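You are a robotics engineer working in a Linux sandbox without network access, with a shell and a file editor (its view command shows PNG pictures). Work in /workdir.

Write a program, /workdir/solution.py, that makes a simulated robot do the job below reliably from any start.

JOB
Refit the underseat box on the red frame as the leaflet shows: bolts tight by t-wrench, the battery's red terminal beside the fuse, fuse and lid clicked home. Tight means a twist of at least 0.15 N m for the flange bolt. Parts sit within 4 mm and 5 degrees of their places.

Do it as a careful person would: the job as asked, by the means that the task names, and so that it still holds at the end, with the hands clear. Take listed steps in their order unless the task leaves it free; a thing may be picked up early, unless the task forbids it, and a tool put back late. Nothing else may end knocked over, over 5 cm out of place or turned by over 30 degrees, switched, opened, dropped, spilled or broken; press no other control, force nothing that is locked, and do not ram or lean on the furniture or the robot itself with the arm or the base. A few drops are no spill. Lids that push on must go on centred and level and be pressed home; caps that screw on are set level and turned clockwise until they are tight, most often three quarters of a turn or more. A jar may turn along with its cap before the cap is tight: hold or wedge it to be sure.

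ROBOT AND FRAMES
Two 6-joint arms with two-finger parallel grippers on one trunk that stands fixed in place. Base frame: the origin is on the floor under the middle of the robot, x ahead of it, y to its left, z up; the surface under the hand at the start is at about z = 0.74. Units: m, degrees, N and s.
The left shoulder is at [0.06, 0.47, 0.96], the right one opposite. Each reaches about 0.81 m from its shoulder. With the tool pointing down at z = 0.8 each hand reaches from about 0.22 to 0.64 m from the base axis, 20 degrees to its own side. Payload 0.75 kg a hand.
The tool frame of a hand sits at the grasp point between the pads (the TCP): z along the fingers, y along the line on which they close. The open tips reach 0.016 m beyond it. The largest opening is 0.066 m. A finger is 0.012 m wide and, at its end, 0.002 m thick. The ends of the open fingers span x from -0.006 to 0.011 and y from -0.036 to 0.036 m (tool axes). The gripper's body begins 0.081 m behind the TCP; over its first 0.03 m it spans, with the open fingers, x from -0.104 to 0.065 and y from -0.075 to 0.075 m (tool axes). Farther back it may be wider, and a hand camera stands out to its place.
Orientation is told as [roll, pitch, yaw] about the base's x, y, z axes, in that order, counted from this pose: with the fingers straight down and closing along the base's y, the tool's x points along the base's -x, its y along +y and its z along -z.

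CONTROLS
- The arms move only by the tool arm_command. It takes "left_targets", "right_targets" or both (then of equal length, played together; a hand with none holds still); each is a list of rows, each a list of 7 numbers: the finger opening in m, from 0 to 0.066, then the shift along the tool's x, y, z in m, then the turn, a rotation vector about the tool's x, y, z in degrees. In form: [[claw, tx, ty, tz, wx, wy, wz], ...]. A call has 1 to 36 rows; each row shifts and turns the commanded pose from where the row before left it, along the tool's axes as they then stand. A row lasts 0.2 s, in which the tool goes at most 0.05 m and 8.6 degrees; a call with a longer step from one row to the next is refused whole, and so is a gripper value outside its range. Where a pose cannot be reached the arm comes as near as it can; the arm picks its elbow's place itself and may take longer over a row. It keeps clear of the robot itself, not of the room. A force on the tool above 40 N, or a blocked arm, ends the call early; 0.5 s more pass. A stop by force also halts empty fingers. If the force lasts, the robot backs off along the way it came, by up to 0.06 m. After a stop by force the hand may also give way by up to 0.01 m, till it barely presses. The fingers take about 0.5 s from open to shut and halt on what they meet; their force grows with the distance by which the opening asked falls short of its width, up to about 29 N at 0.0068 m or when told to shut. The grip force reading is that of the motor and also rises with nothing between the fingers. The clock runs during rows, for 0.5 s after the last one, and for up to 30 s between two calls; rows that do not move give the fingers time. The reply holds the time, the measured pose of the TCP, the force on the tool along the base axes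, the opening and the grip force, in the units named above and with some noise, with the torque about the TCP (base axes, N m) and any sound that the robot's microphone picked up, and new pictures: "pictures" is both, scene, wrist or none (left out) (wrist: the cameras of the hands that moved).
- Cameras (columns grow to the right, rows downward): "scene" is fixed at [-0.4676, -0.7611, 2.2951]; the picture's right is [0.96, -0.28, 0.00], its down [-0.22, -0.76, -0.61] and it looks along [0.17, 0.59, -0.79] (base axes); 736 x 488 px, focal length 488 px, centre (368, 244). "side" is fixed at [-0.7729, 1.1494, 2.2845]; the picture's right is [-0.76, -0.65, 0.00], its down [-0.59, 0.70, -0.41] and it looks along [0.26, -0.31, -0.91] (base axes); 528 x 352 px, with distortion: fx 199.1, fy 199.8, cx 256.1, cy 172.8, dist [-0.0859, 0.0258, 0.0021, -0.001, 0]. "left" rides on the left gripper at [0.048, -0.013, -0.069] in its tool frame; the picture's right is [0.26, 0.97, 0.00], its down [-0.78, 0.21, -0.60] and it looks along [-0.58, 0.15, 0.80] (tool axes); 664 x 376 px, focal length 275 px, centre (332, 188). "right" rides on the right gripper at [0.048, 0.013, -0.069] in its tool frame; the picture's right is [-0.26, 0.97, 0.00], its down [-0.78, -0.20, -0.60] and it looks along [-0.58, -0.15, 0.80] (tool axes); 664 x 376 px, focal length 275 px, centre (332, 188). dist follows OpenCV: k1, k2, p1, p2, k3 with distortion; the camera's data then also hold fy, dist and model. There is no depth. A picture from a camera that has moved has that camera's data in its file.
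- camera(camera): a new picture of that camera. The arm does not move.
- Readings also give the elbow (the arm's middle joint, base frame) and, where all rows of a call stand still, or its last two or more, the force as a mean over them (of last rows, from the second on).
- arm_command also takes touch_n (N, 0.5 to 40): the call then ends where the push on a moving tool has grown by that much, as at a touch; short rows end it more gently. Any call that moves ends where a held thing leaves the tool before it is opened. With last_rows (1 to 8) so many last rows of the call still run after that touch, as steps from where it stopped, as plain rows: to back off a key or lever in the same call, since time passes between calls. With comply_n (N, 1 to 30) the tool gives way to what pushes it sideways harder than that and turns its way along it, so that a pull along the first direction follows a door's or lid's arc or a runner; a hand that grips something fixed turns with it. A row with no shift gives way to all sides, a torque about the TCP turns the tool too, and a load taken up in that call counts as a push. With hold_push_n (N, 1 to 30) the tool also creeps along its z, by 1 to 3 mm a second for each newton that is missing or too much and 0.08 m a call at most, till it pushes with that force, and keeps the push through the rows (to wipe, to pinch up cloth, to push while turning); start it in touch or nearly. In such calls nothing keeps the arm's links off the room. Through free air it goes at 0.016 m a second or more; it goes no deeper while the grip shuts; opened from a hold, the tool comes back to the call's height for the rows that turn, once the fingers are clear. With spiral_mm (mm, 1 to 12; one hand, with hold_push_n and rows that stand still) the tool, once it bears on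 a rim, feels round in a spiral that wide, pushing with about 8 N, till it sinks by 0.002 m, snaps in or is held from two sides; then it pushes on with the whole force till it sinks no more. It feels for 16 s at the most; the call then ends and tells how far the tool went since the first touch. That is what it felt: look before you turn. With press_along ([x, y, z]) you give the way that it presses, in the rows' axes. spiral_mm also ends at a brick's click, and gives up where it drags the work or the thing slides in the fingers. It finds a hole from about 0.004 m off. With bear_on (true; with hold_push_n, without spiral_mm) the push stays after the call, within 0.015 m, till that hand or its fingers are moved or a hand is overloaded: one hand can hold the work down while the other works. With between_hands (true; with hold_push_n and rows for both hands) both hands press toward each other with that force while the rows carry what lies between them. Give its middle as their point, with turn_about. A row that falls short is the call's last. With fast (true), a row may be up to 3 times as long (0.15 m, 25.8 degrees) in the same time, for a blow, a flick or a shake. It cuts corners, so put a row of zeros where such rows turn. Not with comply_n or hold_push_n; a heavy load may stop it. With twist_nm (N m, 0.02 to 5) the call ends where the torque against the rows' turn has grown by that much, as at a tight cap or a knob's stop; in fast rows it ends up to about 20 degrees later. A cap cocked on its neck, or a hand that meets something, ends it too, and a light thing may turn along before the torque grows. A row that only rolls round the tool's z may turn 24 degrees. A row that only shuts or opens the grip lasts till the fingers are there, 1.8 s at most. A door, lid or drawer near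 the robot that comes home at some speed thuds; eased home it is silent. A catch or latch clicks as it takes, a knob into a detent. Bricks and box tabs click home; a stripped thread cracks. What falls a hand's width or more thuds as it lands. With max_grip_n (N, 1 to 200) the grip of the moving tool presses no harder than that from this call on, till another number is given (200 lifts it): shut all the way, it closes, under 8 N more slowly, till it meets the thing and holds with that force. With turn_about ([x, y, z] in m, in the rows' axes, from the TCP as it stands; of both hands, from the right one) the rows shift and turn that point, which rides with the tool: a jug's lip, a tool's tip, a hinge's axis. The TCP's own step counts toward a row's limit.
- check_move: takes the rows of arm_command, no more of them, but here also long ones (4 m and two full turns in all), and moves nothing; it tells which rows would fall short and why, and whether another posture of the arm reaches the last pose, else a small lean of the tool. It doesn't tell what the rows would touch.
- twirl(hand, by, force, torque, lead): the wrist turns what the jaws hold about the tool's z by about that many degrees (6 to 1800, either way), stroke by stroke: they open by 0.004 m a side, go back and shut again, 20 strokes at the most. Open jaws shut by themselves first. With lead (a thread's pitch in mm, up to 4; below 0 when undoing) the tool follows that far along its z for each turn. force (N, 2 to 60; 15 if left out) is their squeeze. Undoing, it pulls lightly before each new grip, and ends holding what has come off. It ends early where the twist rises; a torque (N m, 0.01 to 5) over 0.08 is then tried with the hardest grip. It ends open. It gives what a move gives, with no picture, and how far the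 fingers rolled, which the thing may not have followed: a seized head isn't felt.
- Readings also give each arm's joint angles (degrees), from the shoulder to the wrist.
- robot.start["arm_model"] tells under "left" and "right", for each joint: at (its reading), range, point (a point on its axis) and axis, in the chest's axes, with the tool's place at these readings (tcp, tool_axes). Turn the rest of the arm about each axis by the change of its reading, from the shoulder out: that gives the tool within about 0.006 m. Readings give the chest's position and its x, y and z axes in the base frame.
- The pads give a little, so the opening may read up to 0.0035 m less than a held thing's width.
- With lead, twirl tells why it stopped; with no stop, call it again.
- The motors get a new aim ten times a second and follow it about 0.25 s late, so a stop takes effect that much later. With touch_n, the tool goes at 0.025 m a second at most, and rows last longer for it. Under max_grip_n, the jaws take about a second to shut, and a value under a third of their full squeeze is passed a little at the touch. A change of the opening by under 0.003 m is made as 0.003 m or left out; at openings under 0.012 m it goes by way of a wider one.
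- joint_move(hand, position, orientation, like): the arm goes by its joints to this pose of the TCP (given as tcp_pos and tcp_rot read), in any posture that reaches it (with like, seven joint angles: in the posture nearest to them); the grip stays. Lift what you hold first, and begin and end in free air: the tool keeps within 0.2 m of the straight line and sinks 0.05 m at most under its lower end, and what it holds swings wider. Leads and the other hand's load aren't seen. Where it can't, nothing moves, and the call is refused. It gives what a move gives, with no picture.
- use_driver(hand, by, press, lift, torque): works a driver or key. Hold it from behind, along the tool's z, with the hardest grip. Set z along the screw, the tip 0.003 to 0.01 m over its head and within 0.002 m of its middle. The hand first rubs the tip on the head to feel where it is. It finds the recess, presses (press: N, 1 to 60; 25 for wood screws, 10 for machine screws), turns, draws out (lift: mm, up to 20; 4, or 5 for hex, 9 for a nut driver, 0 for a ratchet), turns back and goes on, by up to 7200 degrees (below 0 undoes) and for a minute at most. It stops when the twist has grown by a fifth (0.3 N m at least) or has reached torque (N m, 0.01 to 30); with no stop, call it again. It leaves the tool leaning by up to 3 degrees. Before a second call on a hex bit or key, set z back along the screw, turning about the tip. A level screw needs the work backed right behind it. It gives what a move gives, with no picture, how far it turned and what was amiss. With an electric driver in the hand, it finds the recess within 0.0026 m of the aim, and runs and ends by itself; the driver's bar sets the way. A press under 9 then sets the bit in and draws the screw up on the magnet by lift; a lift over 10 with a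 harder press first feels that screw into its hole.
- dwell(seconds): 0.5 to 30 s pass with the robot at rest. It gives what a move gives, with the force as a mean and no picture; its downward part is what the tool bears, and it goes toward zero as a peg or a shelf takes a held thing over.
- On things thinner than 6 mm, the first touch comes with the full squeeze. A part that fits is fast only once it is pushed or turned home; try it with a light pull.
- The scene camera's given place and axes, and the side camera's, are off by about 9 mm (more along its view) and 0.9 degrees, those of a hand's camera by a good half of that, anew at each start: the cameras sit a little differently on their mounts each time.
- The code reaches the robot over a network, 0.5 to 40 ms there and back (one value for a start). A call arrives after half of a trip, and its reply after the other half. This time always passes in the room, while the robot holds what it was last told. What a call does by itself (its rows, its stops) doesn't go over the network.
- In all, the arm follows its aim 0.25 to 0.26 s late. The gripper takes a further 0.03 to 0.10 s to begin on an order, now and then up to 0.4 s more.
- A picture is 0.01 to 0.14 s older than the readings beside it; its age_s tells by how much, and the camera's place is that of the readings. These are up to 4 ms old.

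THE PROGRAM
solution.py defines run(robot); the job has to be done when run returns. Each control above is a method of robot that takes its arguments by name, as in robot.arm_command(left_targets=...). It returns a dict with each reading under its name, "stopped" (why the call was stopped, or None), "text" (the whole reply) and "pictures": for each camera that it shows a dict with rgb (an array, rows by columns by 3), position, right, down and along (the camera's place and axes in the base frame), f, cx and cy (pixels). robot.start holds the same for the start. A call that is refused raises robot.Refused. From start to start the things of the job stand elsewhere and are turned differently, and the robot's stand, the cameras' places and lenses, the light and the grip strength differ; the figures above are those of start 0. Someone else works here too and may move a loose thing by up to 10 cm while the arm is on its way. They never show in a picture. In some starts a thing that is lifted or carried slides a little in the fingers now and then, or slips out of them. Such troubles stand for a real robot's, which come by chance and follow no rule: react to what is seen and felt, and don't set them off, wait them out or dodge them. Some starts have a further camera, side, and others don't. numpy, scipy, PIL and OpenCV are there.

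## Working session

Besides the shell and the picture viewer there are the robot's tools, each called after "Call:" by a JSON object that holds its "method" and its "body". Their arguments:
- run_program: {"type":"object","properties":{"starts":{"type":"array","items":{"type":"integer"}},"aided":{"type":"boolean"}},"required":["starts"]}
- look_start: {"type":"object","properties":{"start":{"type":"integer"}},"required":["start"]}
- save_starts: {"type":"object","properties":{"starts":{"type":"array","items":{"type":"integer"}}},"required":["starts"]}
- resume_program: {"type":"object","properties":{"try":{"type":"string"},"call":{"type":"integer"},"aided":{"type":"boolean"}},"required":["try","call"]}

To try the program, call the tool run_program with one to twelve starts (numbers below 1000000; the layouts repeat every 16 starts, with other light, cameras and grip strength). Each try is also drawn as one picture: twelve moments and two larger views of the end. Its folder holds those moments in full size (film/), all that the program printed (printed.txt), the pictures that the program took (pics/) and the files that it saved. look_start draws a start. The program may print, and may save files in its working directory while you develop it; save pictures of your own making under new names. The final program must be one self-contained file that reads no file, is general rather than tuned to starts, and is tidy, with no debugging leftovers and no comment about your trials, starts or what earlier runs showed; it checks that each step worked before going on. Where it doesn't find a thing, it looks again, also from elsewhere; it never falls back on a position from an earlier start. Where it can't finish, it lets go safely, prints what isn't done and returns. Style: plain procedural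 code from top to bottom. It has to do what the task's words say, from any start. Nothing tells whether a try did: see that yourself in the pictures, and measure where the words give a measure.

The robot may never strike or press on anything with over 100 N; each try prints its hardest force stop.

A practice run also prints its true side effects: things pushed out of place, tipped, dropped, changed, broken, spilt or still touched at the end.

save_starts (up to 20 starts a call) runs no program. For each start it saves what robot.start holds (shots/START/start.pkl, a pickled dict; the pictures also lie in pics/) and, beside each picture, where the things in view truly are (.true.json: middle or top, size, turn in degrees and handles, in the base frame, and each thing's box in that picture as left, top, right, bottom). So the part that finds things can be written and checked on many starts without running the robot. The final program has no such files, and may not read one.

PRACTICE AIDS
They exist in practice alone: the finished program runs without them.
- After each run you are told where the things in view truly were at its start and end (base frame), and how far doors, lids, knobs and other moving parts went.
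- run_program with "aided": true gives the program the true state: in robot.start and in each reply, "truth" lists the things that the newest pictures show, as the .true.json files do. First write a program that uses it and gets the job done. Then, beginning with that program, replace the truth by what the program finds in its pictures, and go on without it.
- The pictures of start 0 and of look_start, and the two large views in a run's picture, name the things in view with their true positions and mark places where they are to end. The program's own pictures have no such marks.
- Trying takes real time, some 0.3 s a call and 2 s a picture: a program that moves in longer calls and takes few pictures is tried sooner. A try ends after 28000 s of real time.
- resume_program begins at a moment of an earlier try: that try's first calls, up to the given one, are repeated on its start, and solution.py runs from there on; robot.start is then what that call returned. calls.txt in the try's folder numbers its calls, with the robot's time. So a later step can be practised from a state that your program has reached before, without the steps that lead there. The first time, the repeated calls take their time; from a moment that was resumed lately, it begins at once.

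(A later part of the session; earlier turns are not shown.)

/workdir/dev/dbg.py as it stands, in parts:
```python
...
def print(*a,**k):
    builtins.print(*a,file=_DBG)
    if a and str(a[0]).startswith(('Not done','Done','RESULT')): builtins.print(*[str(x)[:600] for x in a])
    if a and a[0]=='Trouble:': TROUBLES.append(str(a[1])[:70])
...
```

View /workdir/tmp/a.png

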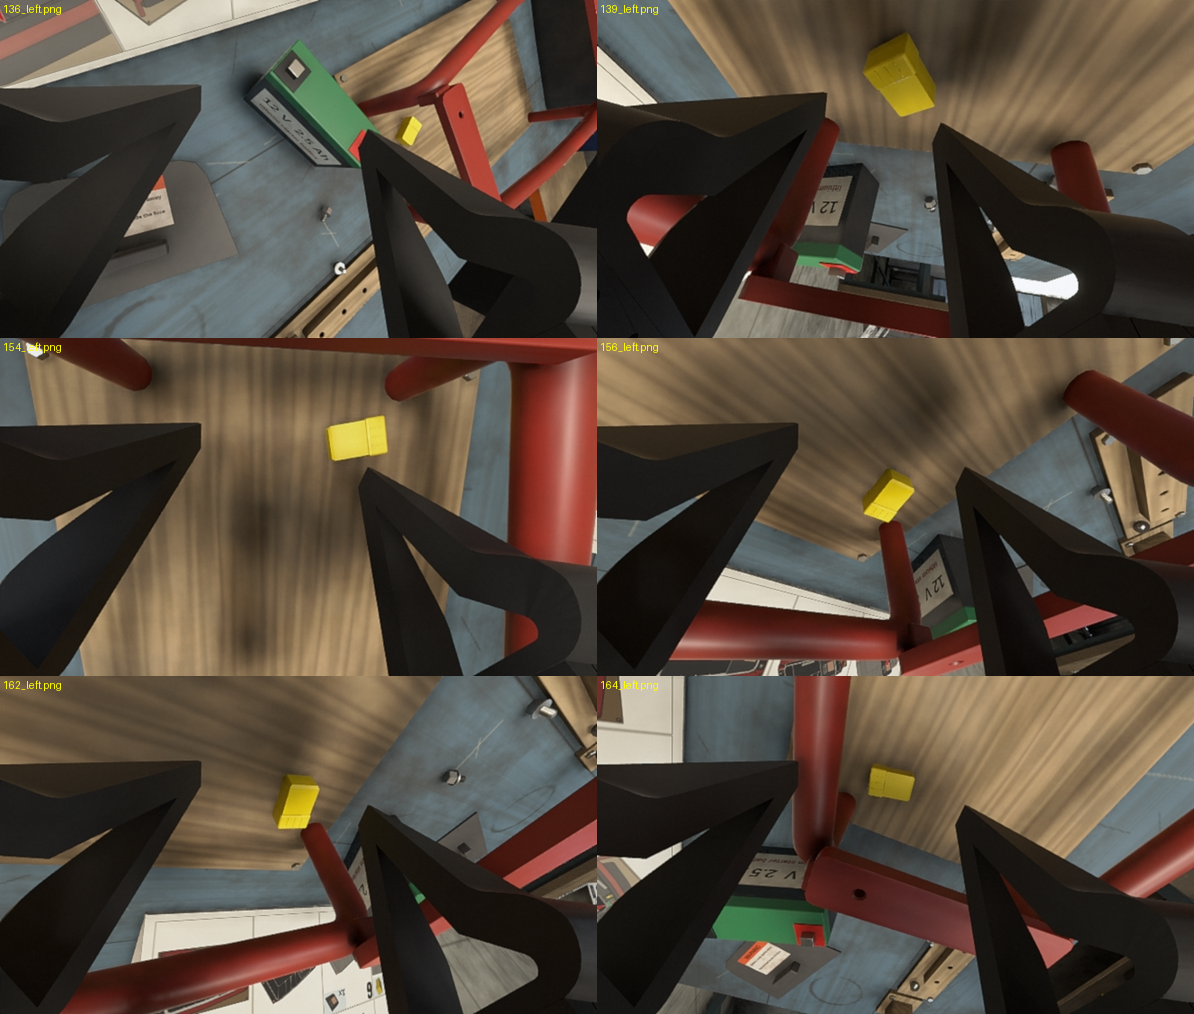

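```bash
cd /workdir; export OMP_NUM_THREADS=1; cat > tmp/t4.py <<'E'
import glob,re,numpy as np
rows=[]
for f in sorted(glob.glob('/workdir/runs/0[67]*/debug.txt')):
    L=open(f).read().split('\n')
    for i,l in enumerate(L):
        if l.startswith('   pre ') and i+3<len(L) and L[i+1].startswith('   settle') and L[i+2].startswith('   settle'):
            e=[float(x) for x in re.search(r'\[(.*?)\]',L[i+2]).group(1).split()]
            nxt=' / '.join(x.strip()[:60] for x in L[i+3:i+5])
            rows.append((e[2],l.split()[1],f.split('/')[-2],nxt))
rows.sort(reverse=True);print(len(rows))
for r in rows[:28]: print(r)
print('--- box first holds')
for f in sorted(glob.glob('/workdir/runs/0(69|7)*/debug.txt')+glob.glob('/workdir/runs/069*/debug.txt')+glob.glob('/workdir/runs/07*/debug.txt')):
    h=[l for l in open(f) if l.startswith('   hold box')][:2]
    s=[l for l in open(f) if l.startswith('   box at 0.135')][:1]
    n=int(f.split('start')[1].split('/')[0])
    if h: print(n%16,n,[re.search(r'tilt \S+ az \S+',x).group(0) for x in h],s and s[0].split()[-1][:5])
E
python tmp/t4.py
```

```text
1084
(8.8, 'fuse', '074_start125', 'put down fuse [271.1 142.3 747. ] tilt 87.0 az 60.0 yaw 60.0 / ring [-1.3  0.6 -0.2] 0.38')
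(6.5, 'battery', '067_start34', 'slid [-0.1   0.02  0.  ] [ 4.1  7.1 -8. ] tilt 1.4 az 61.7 y / put down battery [327.4  -7.2 740. ] tilt 0.0 az 0.0 yaw 160')
(3.8, 'lid', '069_start38', 'hold lid [ 0.5 -0.  -0.8] tilt 1.0 az -20.7 yaw 0.3 0.45 0.0 / put down lid [575.6 366.5 740. ] tilt 0.0 az 0.0 yaw 140.0')
(3.8, 'lid', '061_start7', 'hold lid [-0.7 -0.2 -1.3] tilt 0.4 az 44.3 yaw 0.4 0.47 0.01 / put down lid [507.7 252.8 740. ] tilt 0.0 az 0.0 yaw 80.0')
(3.5, 'box', '071_start68', 'slid [-0.04 -0.04  0.  ] [ 3.5 -8.4 -2.8] tilt 1.2 az -38.9  / hold box [ -5.9 -11.5 -11.5] tilt 6.4 az 90.0 yaw 3.2 0.59 0')
(3.4, 'box', '062_start6', 'slid [-0.02  0.02  0.  ] [ 2.4 -6.8 -3.6] tilt 0.5 az -153.9 / hold box [ -3.3 -11.9 -11.1] tilt 6.6 az 93.9 yaw 1.9 0.45 0')
(3.2, 'bolt', '067_start34', 'hold bolt 1 [0.1 0.5 0.3] tilt 4.8 az -177.2 yaw -0.0 0.34 0 / hold bolt 1 [-0.7 -0.3 -3.4] tilt 1.7 az -16.9 yaw 0.0 0.38 ')
(2.4, 'battery', '063_start5', 'slid [-0.08  0.02  0.  ] [-3.5  4.9 -1.2] tilt 0.9 az 142.2  / hold battery [ 0.7 -1.4  0.1] tilt 1.1 az 120.6 yaw 0.9 0.39')
(2.3, 'box', '072_start54', 'slid [-0.02  0.02  0.  ] [ 2.3 -5.3 -2. ] tilt 0.3 az -162.1 / hold box [ -0.2 -11.4 -10. ] tilt 6.5 az 91.4 yaw 0.9 0.47 0')
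(2.3, 'bolt', '069_start41', 'put down bolt 4 [ 559.3 -398.1  747.8] tilt 106.0 az -140.0  / see bolt 4 [ 557.8 -395.9  747. ] tilt 105.0 az -136.1 yaw -')
(2.0, 'lid', '067_start34', 'hold lid [-0.2  0.6 -1.5] tilt 0.7 az -29.4 yaw 0.4 0.49 0.0 / put down lid [332.8 -16.9 740. ] tilt 0.0 az 0.0 yaw 160.0')
(2.0, 'fuse', '060_start4', 'hold fuse [-1.8 -0.4 -1.1] tilt 2.8 az 8.2 yaw 0.4 0.42 0.02 / hold fuse [1.6 0.1 0.5] tilt 4.2 az -173.6 yaw 2.6 0.42 0.02')
(2.0, 'bolt', '070_start49', 'hold bolt 3 [-0.5  0.4  0.2] tilt 3.9 az -143.6 yaw -0.1 0.3 / hold bolt 3 [ 0.1 -0.2 -0.2] tilt 1.8 az 126.8 yaw 0.0 0.49 ')
(2.0, 'bolt', '060_start4', 'hold bolt 4 [ 0.1  0.3 -0.5] tilt 7.5 az -149.2 yaw -0.4 0.4 / hold bolt 4 [ 0.4 -0.2 -0.6] tilt 2.3 az 153.2 yaw 0.0 0.43 ')
(1.9, 'fuse', '069_start42', 'hold fuse [-3.4 -1.4 -1. ] tilt 4.4 az 27.5 yaw -0.1 0.43 0. / hold fuse [ 1.   0.9 -0.4] tilt 4.3 az -164.7 yaw -0.1 0.4 0')
(1.9, 'bolt', '070_start49', 'put down bolt 3 [325.9 149.2 747.8] tilt 106.0 az -80.0 yaw  / see bolt 3 [325.1 148.5 746.6] tilt 103.9 az -81.8 yaw 29.9 ')
(1.9, 'bolt', '069_start40', 'put down bolt 4 [250.7 392.9 747.8] tilt 106.0 az 0.0 yaw 18 / see bolt 4 [249.3 396.1 747.1] tilt 104.6 az -3.0 yaw 109.2 ')
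(1.9, 'battery', '071_start69', 'hold battery [-2.3 -1.3  0.2] tilt 2.0 az 11.2 yaw 0.2 0.51  / hold battery [ 0.7 -0.6  1. ] tilt 1.1 az 148.3 yaw -0.2 0.5')
(1.8, 'lid', '069_start43', 'hold lid [ 0.   0.4 -0.7] tilt 0.8 az 47.7 yaw -0.3 0.46 0.0 / hold lid [-0.2 -0.3 -0. ] tilt 0.6 az 117.0 yaw 0.3 0.44 0.0')
(1.8, 'lid', '061_start11', 'hold lid [-0.1  0.4 -0.5] tilt 1.2 az 80.5 yaw -0.0 0.45 0.0 / hold lid [-0.2  0.5 -0. ] tilt 0.3 az -114.8 yaw 0.2 0.43 0.')
(1.8, 'fuse', '072_start51', 'hold fuse [ 0.9  0.8 -1.4] tilt 1.3 az -34.9 yaw 1.0 0.38 0. / hold fuse [ 0.2  0.1 -0.8] tilt 1.7 az -177.3 yaw -1.0 0.34 ')
(1.8, 'fuse', '063_start21', 'hold fuse [ 1.9  1.1 -0.7] tilt 3.1 az -151.5 yaw 0.5 0.54 0 / put down fuse [378.1  -2.2 740. ] tilt 0.0 az 0.0 yaw 0.0')
(1.8, 'box', '060_start2', 'slid [-0.015 -0.001  0.   ] [ 1.5  1.5 -1.7] tilt 0.4 az 40. / hold box [-3.1 10.6 -9. ] tilt 6.6 az -81.4 yaw -1.0 0.63 0.')
(1.8, 'bolt', '070_start48', 'put down bolt 4 [ 337.9 -251.3  747.8] tilt 106.0 az -60.0 y / see bolt 4 [ 337.4 -251.6  747.1] tilt 103.0 az -60.4 yaw 51')
(1.8, 'bolt', '061_start15', 'hold bolt 4 [-1. -0. -1.] tilt 5.9 az -148.7 yaw -0.3 0.44 0 / hold bolt 4 [ 0.1 -0.4 -0.8] tilt 4.5 az 71.7 yaw -0.1 0.49 ')
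(1.8, 'battery', '070_start50', 'slid [-0.1   0.01  0.  ] [ 8.   2.7 -2.5] tilt 0.9 az 43.3 y / put down battery [327.8 238.9 740. ] tilt 0.0 az 0.0 yaw 0.0')
(1.7, 'lid', '071_start77', 'hold lid [ 0.1 -0.   0.4] tilt 0.2 az -139.9 yaw -0.6 0.47 0 / hold lid [-0.3  0.4 -0.7] tilt 0.6 az -16.4 yaw 0.3 0.46 0.0')
(1.7, 'fuse', '072_start89', 'hold fuse [-0.2  0.2 -0.3] tilt 0.2 az -40.0 yaw 0.3 0.42 0. / hold fuse [ 0.8  0.4 -2.8] tilt 1.6 az -163.1 yaw -0.2 0.37 ')
--- box first holds
6 38 ['tilt 6.6 az 93.9', 'tilt 4.4 az 143.1'] 11.73
7 39 ['tilt 7.7 az 89.6', 'tilt 0.8 az 128.0'] 11.20
8 40 ['tilt 9.2 az 139.9', 'tilt 9.9 az 170.3'] 9.738
9 41 ['tilt 8.1 az 98.8', 'tilt 0.3 az 10.6'] 8.649
10 42 ['tilt 7.4 az 95.3', 'tilt 0.3 az 49.3'] 9.494
11 43 ['tilt 10.8 az 18.5', 'tilt 9.9 az 10.7'] 12.43
12 44 ['tilt 6.7 az 96.6', 'tilt 0.7 az 156.5'] 12.19
13 45 ['tilt 5.8 az 93.6', 'tilt 1.1 az 96.5'] 11.83
14 46 ['tilt 7.2 az 95.6', 'tilt 6.4 az 144.3'] 9.014
15 47 ['tilt 7.5 az 90.6', 'tilt 4.0 az 158.8'] 10.54
0 48 ['tilt 6.1 az 94.3', 'tilt 1.2 az 80.8'] 11.82
1 49 ['tilt 7.7 az 101.7', 'tilt 0.4 az 28.4'] 11.13
2 50 ['tilt 7.8 az -99.1', 'tilt 8.3 az -98.9'] 11.13
5 53 ['tilt 9.5 az 158.5', 'tilt 14.7 az 162.2'] 11.49
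9 57 ['tilt 7.8 az 102.3', 'tilt 0.7 az -43.2'] 8.671
13 61 ['tilt 6.0 az 89.8', 'tilt 1.1 az 97.8'] 11.81
1 65 ['tilt 6.7 az 96.1', 'tilt 1.0 az 103.7'] 11.18
2 66 ['tilt 7.2 az -93.0', 'tilt 7.3 az 100.1'] 10.84
4 68 ['tilt 6.4 az 90.0', 'tilt 6.2 az 93.6'] 10.85
5 69 ['tilt 10.2 az 157.7', 'tilt 8.9 az 151.2'] 11.64
9 73 ['tilt 7.5 az 95.3', 'tilt 0.5 az 85.3'] 8.694
13 77 ['tilt 5.9 az 89.5', 'tilt 1.1 az 83.2'] 11.93
1 81 ['tilt 7.2 az 95.1', 'tilt 0.8 az 121.6'] 11.61
2 82 ['tilt 6.2 az -91.1', 'tilt 7.0 az -95.0'] 11.16
3 51 ['tilt 6.0 az 93.0', 'tilt 0.2 az 114.2'] 11.85
4 52 ['tilt 6.4 az 89.1', 'tilt 7.1 az 97.5'] 11.30
6 54 ['tilt 6.5 az 91.4', 'tilt 0.9 az 90.4'] 11.98
8 56 ['tilt 10.1 az 149.7', 'tilt 9.7 az 156.8'] 10.05
10 58 ['tilt 8.1 az 88.4', 'tilt 1.3 az -165.8'] 9.574
12 60 ['tilt 5.5 az 111.8', 'tilt 7.1 az 104.3'] 11.74
14 62 ['tilt 7.1 az 94.4', 'tilt 0.7 az 108.5'] 9.367
9 89 ['tilt 7.8 az 94.4', 'tilt 2.8 az 149.7'] 8.433
11 107 ['tilt 10.2 az 12.6', 'tilt 12.1 az 8.8'] 12.36
13 109 ['tilt 6.1 az 98.4', 'tilt 0.8 az 97.0'] 11.80
11 123 ['tilt 10.4 az 15.5', 'tilt 11.1 az 10.6'] 12.31
13 125 ['tilt 6.6 az 92.2', 'tilt 0.6 az 108.5'] 11.84
11 91 ['tilt 10.9 az 12.8', 'tilt 11.7 az 9.8'] 12.36
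13 93 ['tilt 6.3 az 90.9', 'tilt 1.1 az 76.3'] 11.81
```

```bash
cd /workdir && wc -l src/*.py && cat src/p2*.py
```

```text
   238 src/p1.py
   174 src/p2.py
   185 src/p3.py
   252 src/p4.py
   109 src/p5.py
   208 src/p6.py
    29 src/p7.py
    91 src/p7a.py
    78 src/p7b.py
   240 src/p7c.py
   207 src/p8.py
   232 src/p9.py
   420 src/p9a.py
    66 src/p9b.py
  2529 total


# ------------------------------------------------- driving the soft joints

def call(control, **arguments):
    reply = getattr(NOW['robot'], control)(**arguments)
    if 'left_tcp_pos' in reply:
        NOW['read'] = reply
    heard = str(reply.get('heard'))
    NOW['clicks'] += heard.count('snap') + heard.count('click') - heard.count('pop')
    return reply


def torques(h, q, force, point):
    """The joint torques from a force on a point that is given in the tool frame."""
    axes, points, T = chain(h, q)
    return np.cross(axes, at(T, point) - points) @ force


def weights(h, q, mass, centre):
    """The joint torques from the arm's own weight, and those from a load with its centre in the tool frame."""
    axes, points, T = chain(h, q)
    shoulder, elbow, wrist = points[1:4]
    links = ((0.8, 0.3 * shoulder + 0.7 * elbow, 2), (0.35, 0.65 * elbow + 0.35 * wrist, 3),
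             (0.45, 0.15 * elbow + 0.85 * wrist, 4), (0.85, wrist + 0.07 * T[:3, 2], 6))
    own = np.zeros(6)
    for kg, point, n in links:
        own[:n] -= 9.81 * kg * np.cross(axes[:n], point - points[:n])[:, 2]
    return own, torques(h, q, -9.81 * mass * Z, centre)


def strain(h, q, load=None):
    """The torque on the shoulder, with what the hand holds or with a load of this mass and centre."""
    return sum(weights(h, q, *(load or (ARM[h]['mass'], ARM[h]['centre']))))[1]


def may_rise(h, q):
    return ARM[h]['mass'] < HEAVY or strain(h, q) < NOW['limit']


def tipped(h, T, degrees):
    """The tool's pose T with the wrist tipped toward the shoulder about the foot of what the hand holds."""
    outward = unit((at(T, -HAND * Z) - SHOULDER[h]) * [1, 1, 0])
    return about(at(T, ARM[h]['inside'][:3, 3]), rot(np.cross(outward, Z), degrees)) @ T


def spared(h, q0, q1):
    """The joints q1, with the load tipped a little if the shoulder would have to rise from q0 but cannot."""
    if q1[1] > q0[1] - 0.1 or may_rise(h, q0):
        return q1
    for degrees in np.arange(0, 6, 0.1):
        q = solve(h, tipped(h, tool_at(h, q1), -degrees), q1, 0.5)
        if q is not None and q[1] >= q0[1]:
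            return q
    raise Failed('the %s shoulder cannot lift its load' % h)


def aim(h, q, way=0):
    """The aim that holds the joints at q against gravity, and against friction on their way."""
    own, load = weights(h, q, ARM[h]['mass'], ARM[h]['centre'])
    sag = own * [0, 0.125, 0.15, 0.5, 0.3, 0] + np.degrees(load / STIFFNESS)
    friction = [0.13, 0.19, 0.12, 0.22, 0.25, 0.11] + np.abs(own + load) * [0, 0.08, 0.083, 0.12, 0, 0]
    return q - sag + friction * way


def send(h, aims, gap=None, **options):
    """Play a list of joint aims as rows, and tell if they ran to their end."""
    arm, rows = ARM[h], []
    arm['gap'] = arm['gap'] if gap is None else gap
    for q in aims:
        A, B = fk(h, arm['aim']), fk(h, q)
        n = int(max(apart(A, B) / 0.04, angle(A, B) / 7.5)) + 1
        for step in np.linspace(arm['aim'], q, n + 1)[1:]:
            B = fk(h, step)
            D, A = inv(A) @ B, B
            rows.append([float(x) for x in (arm['gap'], *D[:3, 3], *rvec(D[:3, :3]))])
        arm['aim'] = q
    for i in range(0, len(rows), 36):
        reply = call('arm_command', **{h + '_targets': rows[i:i + 36]}, **options)
        if reply['stopped'] or 'out of reach' in reply['text']:
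            resync(h)
            if reply['stopped'] and not options:
                raise Failed('the %s arm was %s' % (h, reply['stopped']))
            return False
    return True


def resync(h):
    """Order the pose in which the arm is, so that the running sum of the rows is known again."""
    arm = ARM[h]
    arm['q'] = joints(h)
    arm['aim'] = aim(h, arm['q'])
    T = fk(h, arm['aim'])
    turn = Rotation.from_matrix(T[:3, :3] @ DOWN).as_euler('xyz', degrees=True)
    like = np.insert(arm['q'] * JOINT_SIGN[h], 2, 0)
    try:
        call('joint_move', hand=h, position=T[:3, 3].tolist(), orientation=turn.tolist(), like=like.tolist())
    except NOW['robot'].Refused:
        arm['aim'] = arm['q']


def follow(h, qs, gap=None, **options):
    """Lead the joints through qs, taking up their friction on the way and easing off at the end.
    The more the shoulder bears, the more slowly it can rise."""
    last, way, aims = joints(h), np.zeros(6), []
    q = last
    for target in qs:
        target = spared(h, q, target)
        rows = int(max(q[1] - target[1], 0) / max(1.8 * (STALL - strain(h, q)), 0.25)) + 1
        for q in np.linspace(q, target, rows + 1)[1:]:
            moves = np.abs(q - last) > [0.03, 0.03 if may_rise(h, q) else 0.11, 0.03, 0.03, 0.03, 0.03]
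            way, last = np.where(moves, np.sign(q - last), way), np.where(moves, q, last)
            aims.append(aim(h, q, 0.85 * way))
    ARM[h]['q'] = q
    return send(h, aims + [aims[-1], aim(h, q)], gap, **options)


def learn(h, gain=0.2):
    """The sum of the rows drifts: after a move in free air, correct it by where the arm came to rest."""
    ARM[h]['aim'] = ARM[h]['aim'] + gain * np.clip(joints(h) - ARM[h]['q'], -2, 2)


def line(h, T, gap=None, step=0.02):
    qs = straight(h, ARM[h]['q'], T, step)
    if qs is None or not follow(h, qs, gap):
        raise Failed('a straight move is out of reach of the %s arm' % h)


def grip(h, gap):
    send(h, [ARM[h]['aim']] * 2, gap)
    return opening(h)


def settle(h, T, point=PAD, tolerance=0.0005, lever=0.012, tries=8):
    """Bring the tool to T by small pushes on a few joints at a time. What counts is the place of
    `point`, its height less than the rest, and the turn as it shows on an arm of length `lever`."""
    weight, boost = np.array([1, 1, 0.5]), np.full(6, 0.7)
    scatter = np.array([0.2, 0.35, 0.3, 0.2, 0.2, 0.1]) * MM
    for attempt in range(tries + 1):
        q = joints(h)
        now = tool_at(h, q)
        error = np.r_[(at(T, point) - at(now, point)) * weight, lever * np.radians(rvec((T @ inv(now))[:3, :3]))]
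        if np.linalg.norm(error) < tolerance or attempt == tries:
            break
        J = np.radians(np.r_[[torques(h, q, row, point) for row in np.diag(weight)], lever * chain(h, q)[0].T])
        plans, free = [], may_rise(h, q)
        for some in (list(c) for n in range(1, 6) for c in combinations(range(6), n)):
            dq = np.zeros(6)
            dq[some] = np.linalg.solve(J[:, some].T @ J[:, some] + 1e-7 * np.eye(len(some)), J[:, some].T @ error)
            if dq[1] >= 0 or free:
                plans.append((np.sum((error - J @ dq) ** 2) + 1e-7 * dq @ dq + np.sum(scatter[some] ** 2), dq))
        dq = min(plans, key=lambda plan: plan[0])[1]
        ARM[h]['q'] = q + dq
        send(h, [aim(h, q + dq, np.sign(dq) * boost)] * 2 + [aim(h, q + dq)])
        done = np.divide(joints(h) - q, dq, out=np.ones(6), where=dq != 0)
        boost += 0.12 * (done < 0.5) - 0.1 * (done > 1.5)
        learn(h, 0.3)
    ARM[h]['q'] = q
    return np.linalg.norm(error) < tolerance


def hold(h, name=None, points=(), mass=0, centre=PAD):
    """Note what a hand holds: its outline, mass and centre, in the tool frame."""
    ARM[h].update(thing=name, held=np.reshape(points, (-1, 3)), mass=mass, centre=centre)


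def begin(robot):
    NOW.update(robot=robot, read=robot.start, table=0.74, pictures=0, clicks=0, missed=[], tried=[],
               chance=0, limit=STALL)
    cv2.setNumThreads(1)
    for h in HANDS:
        ARM[h] = dict(gap=0.066, base=np.eye(4), bias=np.zeros(3), offsets=np.zeros(6), mount=MOUNT[h])
        hold(h)
        resync(h)
```

```bash
cd /workdir && cat src/p6*.py
```

```text
# ------------------------------------------------ ways to hold and to move them

def tool_on(R, point, pad=PAD):
    """The pose of a tool that is turned by R and has its pads at a point."""
    return pose(R, point - R @ pad)


def facing(direction, closing):
    """The turn of a tool that points along a direction and closes along another."""
    z = unit(direction)
    y = unit(closing - z * (z @ closing))
    return np.c_[np.cross(y, z), y, z]


def grips(point, closing, leans, width, gap, dislike=0.0, direction=-Z, seats=True):
    """Grips on a point of a thing (mm), leaning about the line on which the fingers close. The fingers
    read `width` on it and open by `gap` to take it; `seats` tells if it can be fitted in such a grip."""
    return [dict(tool=tool_on(facing(rot(closing, -lean) @ direction, s * closing), np.array(point) * MM),
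                 width=width * MM, gap=gap * MM, dislike=dislike + 0.4 * (min(abs(lean), 60) / 45) ** 2, seats=seats)
            for lean in leans for s in (1, -1)]


def wall_grips(xs, depth):
    """Grips on the long walls of the box, `depth` under their rim."""
    found = []
    for x, side in product(xs, (1, -1)):
        y, beyond = np.interp([x, x + 1], *RIM[:len(RIM) // 2].T) * -1
        R = rz(bearing([1, beyond - y]) * side) @ rot(X, -4.5 * side)
        point = np.array([x, side * (y - 2), 109.4]) - depth * R[:, 2]
        found += grips(point, R[:, 1] * side, range(-30, 31, 10), 4.5, 30, abs(x - np.mean(xs)) / 40, -R[:, 2])
    return found


LEANS = list(product([0], (0, -8, 8, -15, 15)))
SKEWS = list(product((0, -15, 15, -30, 30, -45, 45), (0, -12, 12, -24, 24)))
KIND = dict(
    frame=dict(model=FRAME, blocks=frame_blocks, centre=(0, 0, 110)),
    rack=dict(model=RACK, blocks=rack_blocks, centre=(0, 0, 10)),
    stand=dict(model=STAND, blocks=stand_blocks, centre=(0, 0, STAND_TOP)),
    wrench=dict(model=WRENCH, hull=WRENCH_HULL, body=WRENCH['points'], blocks=wrench_blocks, mass=0.19,
                centre=(0, 0, 120), rests=[rot(X, 91.4)], rise=0.05, doubt=[1, 1, 1, 1, 1, 1], skews=LEANS,
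                grips=grips((0, 0, 118), X, (-30, -15, 0, 15, 30), 7.5, 26, 0, -Y, False)[::2]),
    box=dict(model=BOX, hull=BOX_HULL, blocks=box_blocks, mass=0.5, centre=(0, 0, 50), rests=[np.eye(3)], rise=0.04,
             doubt=[1, 1, 1, 4, 1, 1], skews=[(0, 0)], grips=wall_grips((-12, 14, 40), 24)),
    battery=dict(model=BATTERY, blocks=battery_blocks, mass=0.45, centre=(0, 0, 42), rests=[np.eye(3)], rise=0.04,
                 doubt=[2, 1, 2, 2, 3, 2], skews=LEANS,
                 grips=grips((0, 0, 70), X, (-42, -35, -25, -12, 0, 12, 25, 35, 42), 38.5, 60)),
    lid=dict(model=LID, blocks=lid_blocks, mass=0.05, centre=(5, 0, 3), rests=[np.eye(3)], rise=0.04,
             doubt=[2, 1, 2, 2, 3, 2], skews=LEANS,
             grips=grips((21, 0, 11), X, (-42, -35, -25, -12, 0, 12, 25, 35, 42), 10.5, 26)),
    fuse=dict(model=FUSE, blocks=fuse_blocks, mass=0.01, centre=(0, 0, 17), rests=[ry(87), np.eye(3)], rise=0.035,
              lies=[ry(87), ry(101), ry(73), ry(93) @ rz(18), ry(93) @ rz(-18), ry(88) @ rz(90), ry(0), ry(180)],
              scores=(0.5, 0.6), doubt=[1, 0.5, 1, 1, 4, 3], skews=SKEWS,
              grips=[dict(how, dislike=how['dislike'] + 4 * max(0, how['tool'][2, 0]))    # a low camera sees its foot
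                     for lean in range(-30, 31, 5) for how in grips((0.12 * lean, 0, 30), Y, [lean], 20.5, 34)]
              + grips((0, 0, 27), Y, (-43, 43), 20.5, 34, seats=False)
              + grips((0, 0, 24), Y, (-115, -90, -65, 65, 90, 115), 20.5, 34, seats=False)
              + grips((0, 0, 24), X, (-115, -90, -65, -43, 43, 65, 90, 115), 15, 28, 0.3, seats=False)
              + grips((0, 0, 17), Z, (-25, 0, 25), 33.5, 48, 1.5, X, False)
              + grips((0, 0, 17), Z, (-25, 0, 25), 33.5, 48, 1.5, -X, False)),
    bolt=dict(model=BOLT, blocks=bolt_blocks, mass=0.01, centre=(0, 0, 3), rests=[ry(106)], rise=0.035,
              lies=[ry(106) @ rz(30), ry(100), ry(65) @ rz(15), ry(52), ry(180)],
              scores=(0.36, 0.45), doubt=[0.8, 0.5, 0.8, 2, 4, 3], skews=SKEWS,
              grips=grips((0, 0, 3.5), Y, (22, 35, 48, 55, 60, 63), 12.6, 24)[1::2]
              + grips((0, 0, 3.5), Y, (35, 50, 63, 80, 93, 106, 120, 137, 150), 12.6, 24, seats=False)
              + grips((0, 0, 3.5), Y, (65, 80, 93, 106, 120, 137, 150), 12.6, 19, 1, seats=False)
              + grips((0, 0, -7), Y, (80, 106, 128, 148), 4.3, 12, 1.5, seats=False)
              + grips((0, 0, -0.5), Z, (-20, 0, 20), 18.5, 28, 2, X, False)))


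def kind(name):
    return KIND[name.split()[0]]


def outline(name):
    points = kind(name).get('hull', kind(name)['model'])['points']
    return points[::len(points) // (500 if name == 'box' else 150) + 1]


def resting(model, R, place):
    """The pose of a shape that is turned by R and lies on the surface at `place`."""
    points = model['points'] @ R.T
    return pose(R, place - [*(points[:, :2].min(0) + points[:, :2].max(0)) / 2, min(points[:, 2].min(), 0)])


def load_of(name, tool):
    """The mass of a thing, and its centre in the frame of a tool that has this pose on it."""
    return kind(name)['mass'], at(inv(tool), np.array(kind(name)['centre']) * MM)


def effort(h, name, poses, grip, gap):
    """How awkward it is to lead a thing through some poses in a grip; infinite where it can't be done."""
    tools = [P @ grip['tool'] for P in poses]
    q = posture(h, tools[0]) if abs(tools[0][2, 1]) < 0.3 and tools[0][2, 2] < -0.4 else None
    rest = None if q is None else trace(h, q, tools[1:], 50)
    if rest is None:
        return np.inf
    qs, skip = np.array([q] + rest), (name, 'other arm', 'load')
    room = least_room(h, qs, gap, skip, 0.002)
    if room < 0.0005:
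        return np.inf
    around = least_room(h, qs, gap, skip + ('table',), 0.012)
    elbow = min(min(q[2], actual(h, q)[2]) for q in qs)
    wants = ((40 - elbow) / 15, (25 - np.abs(qs[:, 4]).min()) / 8, (0.006 - room) / 0.002,
             (0.014 - around) / 0.007, (strain(h, q, load_of(name, grip['tool'])) - STALL + 0.7) / 0.8)
    return grip['dislike'] + np.sum(np.maximum(wants, 0) ** 2)


def slide(h, name, P, T):
    """The shifts over the table, one after the other, that bring a thing at P with the tool on it at T to
    where it can be lifted, or None. Small things are pushed aside only if need be."""
    load, points = load_of(name, inv(P) @ T), at(P, outline(name))
    if load[0] < HEAVY:
        return []
    for spare, small in ((0.8, []), (0.45, []), (0.6, BOLTS + ['fuse']), (0.2, [])):
        skip, seen = (name, 'table', 'other arm', 'load', *small), {(0, 0)}
        ways = [(strain(h, posture(h, T, 1.5), load), distances(points, skip).min(), [(0, 0)])]
        while ways and len(seen) < 250:
            torque, room, way = heappop(ways)
            if torque < STALL - spare:
                return [np.r_[cell, 0] * 0.01 for cell in way[1:]]
            for cell in set(product(*[(c - 1, c, c + 1) for c in way[-1]])) - seen:
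                seen.add(cell)
                by = np.r_[cell, 0] * 0.01
                q, left = posture(h, shift(by) @ T), distances(points + by, skip).min()
                if q is not None and left > min(0.004, room + 0.001) and clearance(h, q, 0.04, skip) > 0.003:
                    heappush(ways, (strain(h, q, load), left, way + [cell]))
    return None


def lifts(P, height):
    return [up(z) @ P for z in np.linspace(0.003, height, int(height / 0.04) + 2)]


def rest_places(name, near):
    """Poses in which a thing can be put down on the way: on the table and clear of the rest. A bolt can also
    stand on its head on a flange of the fitted box, for where the hands share no other place."""
    spots = NOW['spots'][distances(NOW['spots'], (name, 'table')) > 0.025]
    reach = np.array([np.linalg.norm(spots - SHOULDER[h], axis=1) for h in HANDS])
    room = np.minimum(distances(spots + 0.05 * Z, (name, 'table')), 0.09)
    wishes = [reach.max(0), np.linalg.norm(spots - near, axis=1), *np.abs(reach - 0.55), *np.abs(reach - 0.42)]
    wishes += [np.abs(reach.min(0) - 0.45) + RANDOM.uniform(0, 1, len(spots)) for _ in range(NOW['chance'])]
    places = []
    for R, yaw in product(kind(name)['rests'], range(0, 360, 20)):
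        P = resting(kind(name)['model'], rz(yaw) @ R, np.zeros(3))
        points = at(P, outline(name))
        chosen = []
        for wish in wishes:
            order = np.argsort(wish - 3 * room + 0.2 * wishes[0])[:150]
            spot = next((s for s in spots[order] if distances(points + s, (name, 'table')).min() > 0.008), None)
            if spot is not None and all(np.linalg.norm(spot - other) > 0.05 for other in chosen):
                chosen.append(spot)
        places += [shift(spot) @ P for spot in chosen]
        if name in BOLTS and 'box' in FITTED:
            places += [pose(rz(yaw) @ ry(180), at(PLACE['box'], np.array([x, y, COLLAR_TOP + 9]) * MM))
                       for x, y in ((-181, 0), (181, -25))]
    return places


def efforts(h, name, grip, endings, places):
    """The effort of fitting a thing by each of the endings in a grip, and of having it at each place."""
    return np.array([effort(h, name, way, grip, grip['width'] + 0.005) if grip['seats'] else np.inf for way in endings]
                    + [effort(h, name, lifts(P, kind(name)['rise']), grip, grip['gap']) for P in places])


def hazard(name, T, gap):
    """The risk in taking a thing with the tool at T: that the fingers land on something beside it if they are
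    a little off, or that it goes wrong as it did before."""
    points = at(up(0.003) @ T, hand_points(gap))
    room = min(distances(points + [*offset, 0], (name, 'table')).min() for offset in ring(3, 8) * MM)
    return (min(room, 0) / 0.0007) ** 2 + 5 * sum(apart(T, U) < 0.005 and angle(T, U) < 10 for U in NOW['tried'])


def plan(name, P, endings, used=()):
    """How to take a thing at P so that it gets to its place with the least effort, directly or by way of
    places where it is taken anew, if possible not those `used` before. Gives the hand, the grip, the tool's
    pose, those places and what is left to do from each. With no endings the thing only has to be put aside."""
    keys = [(h, grip) for h in HANDS for grip in kind(name)['grips']]
    places, n = rest_places(name, P[:3, 3]), len(endings)
    table = np.array([efforts(h, name, grip, endings, places) for h, grip in keys])
    detour = [3 + 4 * (place[2, 3] > NOW['table'] + 0.05)
              + sum(1 + 6 * (apart(place, U) < 0.01 and angle(place, U) < 10) for U in used) for place in places]
    left = np.r_[np.zeros(n), np.full(len(places), np.inf if n else 0)]
    for _ in range(3 if n else 0):
        left[n:] = (table[:, n:] + (table + left).min(1, keepdims=True)).min(0) + detour
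    if name in BOLTS:
        P = pose(rz(bearing(P[:3, 2])) @ ry(slant(P[:3, 2])), P[:3, 3])
    spins, skews = (range(0, 360, 20), LEANS) if name in BOLTS and P[2, 2] < -0.9 else ([0], kind(name)['skews'])
    options = []
    for (k, (h, grip)), spin, (yaw, lean) in product(enumerate(keys), spins, skews):
        skew = abs(yaw) / 8 + abs(lean) / 5
        bound = (table[k] + left)[n if skew else 0:].min(initial=np.inf) + skew + RANDOM.uniform(0, NOW['chance'])
        S = P @ pose(rz(spin))
        T = S @ grip['tool']
        S = about(at(T, PAD), rz(yaw) @ rot(np.cross(Z, T[:3, 1]), lean)) @ S
        options.append((bound, h, dict(grip, seats=grip['seats'] and not skew), S))
    best = (np.inf,)
    for bound, h, grip, S in sorted(options, key=lambda option: option[0]):
        if bound + grip['dislike'] < best[0]:
            T, total = S @ grip['tool'], bound + effort(h, name, lifts(S, kind(name)['rise']), grip, grip['gap'])
            total += total < best[0] and hazard(name, T, grip['gap'])
            if total < best[0] and slide(h, name, P, T) is not None:
                best = total, h, grip, T
    if np.isinf(best[0]):
        raise Failed('no hand can bring the %s to its place' % name)
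    return (*best[1:], places, left)
```

```bash
cd /workdir && cat src/p8*.py
```

```text
# ------------------------------------------------------ taking and putting

def lowest(T, gap, name, most=0.003):
    """The tool's pose T, raised just enough for the fingers to stay off what is around."""
    poses = [up(z) @ T for z in np.arange(0, most + 1e-6, 0.0005)]
    return max(poses, key=lambda U: min(distances(at(U, hand_points(gap)), (name,)).min(), 0.0005))


def go_above(h, T, height, gap=None):
    """Travel to a place above T, in the posture that also reaches T. A load that cannot be lifted there
    arrives tipped, so that the shoulder only has to sink from there on."""
    q = posture(h, T, 1.5)
    travel(h, solve(h, up(height) @ (T if q is None or may_rise(h, q) else tipped(h, T, 5)), q, 1.5), gap)


def pinch(h, T, gap):
    """Lower the tool to T with the fingers open by `gap`, shut them and give their opening."""
    line(h, up(0.008) @ T, gap, step=0.008)
    learn(h)
    settle(h, up(0.008) @ T, tolerance=0.0007, tries=4)
    if here(h)[2, 3] > T[2, 3] + 0.011:
        raise Failed('the fingers have landed on something')
    line(h, T, step=0.003)
    settle(h, T, tolerance=0.001, tries=2)
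    return grip(h, 0)


def carry(h, name, I):
    """Note that a hand holds a thing, whose pose in the tool frame is I."""
    hold(h, name, at(I, outline(name)), *load_of(name, inv(I)))
    ARM[h]['inside'] = I
    WORLD.pop(name, None)


def holder(name):
    return next((h for h in HANDS if ARM[h]['thing'] == name), None)


def held(h):
    """The pose of the thing in a hand."""
    return here(h) @ ARM[h]['inside']


def finger_solids(T, gap):
    return [ConvexHull(at(T, part)).equations * [1, 1, 1, -1] for part in finger_parts(gap)]


def see_held(name, views, I, gap, T):
    """The pose, in the frame of the tool at T, of a thing that was at I between the fingers, and its score.
    It may have swung about the pads or slid down, and the box may hide some of it."""
    box = [np.c_[faces[:, :3] @ T[:3, :3], faces[:, 3] - faces[:, :3] @ T[:3, 3]] for faces in WORLD.get('box', [])]
    solids, doubt, down = finger_solids(np.eye(4), gap) + box, kind(name)['doubt'], -T[2, :3]
    model, spins = (BOLT_CLOSE, range(0, 60, 8)) if name in BOLTS else (kind(name)['model'], [0])
    changes = np.array([[*down * drop, droop * doubt[3], swing, 0] for swing in range(-30, 31, 2)
                        for drop in (0, 2, 4, 6, 9) for droop in (-2, -1, 0, 1, 2)])
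    scores = edge_scores(views, model, I, changes, 2, solids, PAD)[0]
    likely = changes[np.argsort(0.001 * np.abs(changes).sum(1) - scores)]
    starts = [np.zeros(6), likely[0], likely[np.abs(likely - likely[0]).max(1) > 5][0]]
    fits = [refine(views, model, shift(PAD) @ twist(change) @ shift(-PAD) @ I @ pose(rz(spin)), doubt,
                   solids=solids, pivot=PAD) for change, spin in product(starts, spins)]
    fits = [(J @ pose(rz(bearing((inv(J) @ I)[:3, 0]) * (name in BOLTS))), score) for J, score in fits]
    return max(fits, key=lambda fit: fit[1] - 0.003 * angle(fit[0], I) - 6 * np.linalg.norm(at(fit[0] @ inv(I), PAD) - PAD))


def check_hold(h):
    """Make sure that a hand still holds its thing, and see how it sits between the fingers. Of the box its own
    camera shows too little, so the other hand looks too."""
    name, how, T = ARM[h]['thing'], ARM[h]['grip'], here(h)
    if abs(opening(h) - how['width']) > 0.0015 + (0.1 if how['seats'] else 0.2) * how['width'] or opening(h) < 0.001:
        raise Failed('the %s is not well in the hand' % name)
    if how['seats']:
        views = [dict(snap(h), free=WHOLE)]
        if name == 'box':
            views += look(at(held(h), 0.1 * Z), 0.33, 2, (), (10, 60), OTHER[h])
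            park(OTHER[h])
        views = [dict(view, camera=inv(T) @ view['camera']) for view in views]
        I, score = see_held(name, views, ARM[h]['inside'], opening(h), T)
        print('   hold', name, desc(inv(ARM[h]['inside']) @ I), round(score, 2), opening(h), 'tilt %.0f' % slant((here(h) @ I)[:3, 2]), NOW['is'](name, here(h) @ I))  # DBG
        NOW['extra'].append((NOW['pictures'], len(views), name, h, ARM[h]['inside'], I, T, how))  # DBG
        if score > 0.15:
            carry(h, name, I)


def take(h, name, how, T):
    """Pick a thing up from where it is known to be, with the tool at T."""
    K, P = kind(name), PLACE[name]
    NOW['tried'].append(T)
    q = solve(h, up(K['rise']) @ T, posture(h, T), 1.5)
    travel(h, q, next((gap for gap in (0.066, 0.045) if clearance(h, q, gap) > 0.006), how['gap']))
    seen, score = refine([snap(h)], K['model'], P, [1.2, 1.2, 0.3, 0.3, 0.3, K['doubt'][5]], pull=0.005)
    print('   pre', name, h, desc(T), ((seen - P)[:3, 3] * 1000).round(1), round(score, 2), NOW['is'](name, seen))  # DBG
    if score < (0.1 if name in BOLTS + ['wrench'] else 0.2):
        raise Failed('the %s is not where it was' % name)
    shifts, T = slide(h, name, P, T), seen @ inv(P) @ T
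    put(name, seen)
    if pinch(h, lowest(T, how['gap'], name), how['gap']) < 0.001:
        NOW['missed'].append(middle(name))
        raise Failed('the fingers missed the %s' % name)
    I = shift((inv(here(h)) @ T)[:3, 3] * [1, 0, 1]) @ inv(how['tool'])
    for by in shifts:
        line(h, shift(by + 0.001 * Z) @ T, step=0.003)
        put(name, shift(by) @ seen)
    if shifts:
        T = shift(shifts[-1]) @ T
        learn(h, 0.5)
        print('   slid', by, desc(inv(T) @ here(h)), strain(h, joints(h), load_of(name, inv(I))))  # DBG
    ARM[h].update(grip=how, taken=goal(h))
    carry(h, name, I)
    NOW['limit'] = np.clip(strain(h, joints(h)) + 0.3, STALL - 0.55, STALL + 0.1)
    line(h, up(K['rise']) @ T, step=0.008)
    check_hold(h)
    NOW['tried'].pop()


def let_go(h, gap, rise):
    """Open the fingers and raise the hand."""
    hold(h)
    follow(h, [joints(h)], gap)
    line(h, up(rise) @ goal(h), step=0.008)


def put_down(h, P):
    """Set the held thing down at P."""
    name, gap = ARM[h]['thing'], ARM[h]['grip']['gap']
    T, rise = lowest(P @ inv(ARM[h]['inside']), gap, name), kind(name)['rise']
    print('   put down', name, desc(P))  # DBG
    go_above(h, T, rise)
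    line(h, T, step=0.005)
    put(name, P)
    let_go(h, gap, rise)


def ways_on(h, endings, places, left):
    """The effort of each way to go on with the thing in a hand: the endings, the places, and last of all putting
    it back. A slight swing in the fingers is overlooked where that helps, any swing where nothing else does."""
    name, how, seen = ARM[h]['thing'], ARM[h]['grip'], ARM[h]['inside']
    meant, slight = inv(how['tool']), 4 if 'lies' in kind(name) else 1.5
    nearer = pose(between(seen, meant, slight / max(angle(seen, meant), slight))[:3, :3], seen[:3, 3])
    tables = [np.r_[efforts(h, name, dict(how, tool=inv(I)), endings, places) + left + extra, 1e3]
              for I, extra in ((seen, 0), (nearer, 1.5), (meant, 100))]
    best = np.argmin(np.min(tables, 1))
    if best == 1:
        carry(h, name, nearer)
    return tables[best]


def where_taken(h):
    """The pose of the held thing with the hand back where it took it."""
    P = ARM[h]['taken'] @ ARM[h]['inside']
    heights = [at(T, outline(ARM[h]['thing']))[:, 2].min() for T in (P, PLACE[ARM[h]['thing']])]
    return up(max(0, heights[1] - heights[0])) @ P


def fetch(name, endings):
    """Bring a thing above its place, in a grip in which it can be fitted there; gives the hand and the
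    ending that it can take. With no endings, the thing is put aside."""
    used = []
    while len(used) < 6:
        locate(name)
        h, how, T, places, left = plan(name, PLACE[name], endings, used)
        park(OTHER[h])
        take(h, name, how, T)
        costs = ways_on(h, endings, places, left)
        while costs.argmin() < len(endings):
            k = costs.argmin()
            go_above(h, endings[k][0] @ inv(ARM[h]['inside']), (endings[k][-1] - endings[k][0])[2, 3])
            check_hold(h)
            costs = np.where(np.isinf(costs), np.inf, ways_on(h, endings, places, left))
            if np.isfinite(costs[k]) or ARM[h]['mass'] > HEAVY:
                return h, endings[k]
        used.append((places + [where_taken(h)])[costs.argmin() - len(endings)])
        put_down(h, used[-1])
        if not endings:
            return None
    raise Failed('the %s could not be brought into a good grip' % name)


def enter(h, P, mouth, entry, play, lever, check, turns=(), deeper=0):
    """Lower the held thing toward P and by `entry` into an opening whose mouth is `mouth` above P, and then to
    make sure by `deeper`. Where it lands on the rim, try again turned or beside that place. Gives the tool's
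    pose that takes it on to P."""
    def sunk():
        return (P[2, 3] + mouth - held(h)[2, 3]) / entry

    ahead = unit((P @ inv(ARM[h]['inside']))[:3, :3] @ (Z - X) * [1, 1, 0] + 1e-9)
    beside = np.cross(Z, ahead)
    around = [(-a, -b, 0) for a, b in [(0, 0), (0.6, 0), *ring(1.1, 6)[[1, 5, 3, 0, 2, 4]], *ring(2, 7)]]
    for a, b, turn in around[:4] + [(-0.3, 0, turn) for turn in turns] + around[4:]:
        I = ARM[h]['inside']
        T = shift((a * ahead + b * beside) * play) @ P @ pose(rz(turn)) @ inv(I)
        line(h, up(mouth + 0.0045) @ T, step=0.008)
        learn(h)
        settle(h, up(mouth + 0.0035) @ T, I[:3, 3], 0.3 * play + 0.0001, lever, 6)
        line(h, up(mouth - entry) @ T, step=0.003)
        print('   enter', round(a, 1), round(b, 1), turn, desc(inv(P) @ held(h)), NOW['spy'](h))  # DBG
        if 0.35 < sunk() < 0.6:    # it may only have slid in the fingers
            check(h)
        if sunk() > 0.35 and deeper:
            line(h, up(mouth - deeper) @ shift((here(h) - T)[:3, 3] * [1, 1, 0]) @ T, step=0.003)
            print('   deeper', desc(inv(P) @ held(h)))  # DBG
        if sunk() > max(0.35, (deeper - 0.0055) / entry):
            return shift((here(h) - T)[:3, 3] * [1, 1, 0]) @ T
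        line(h, up(mouth + 0.008) @ T, step=0.004)
        check(h)
    raise Failed('the %s does not go in' % ARM[h]['thing'])
```

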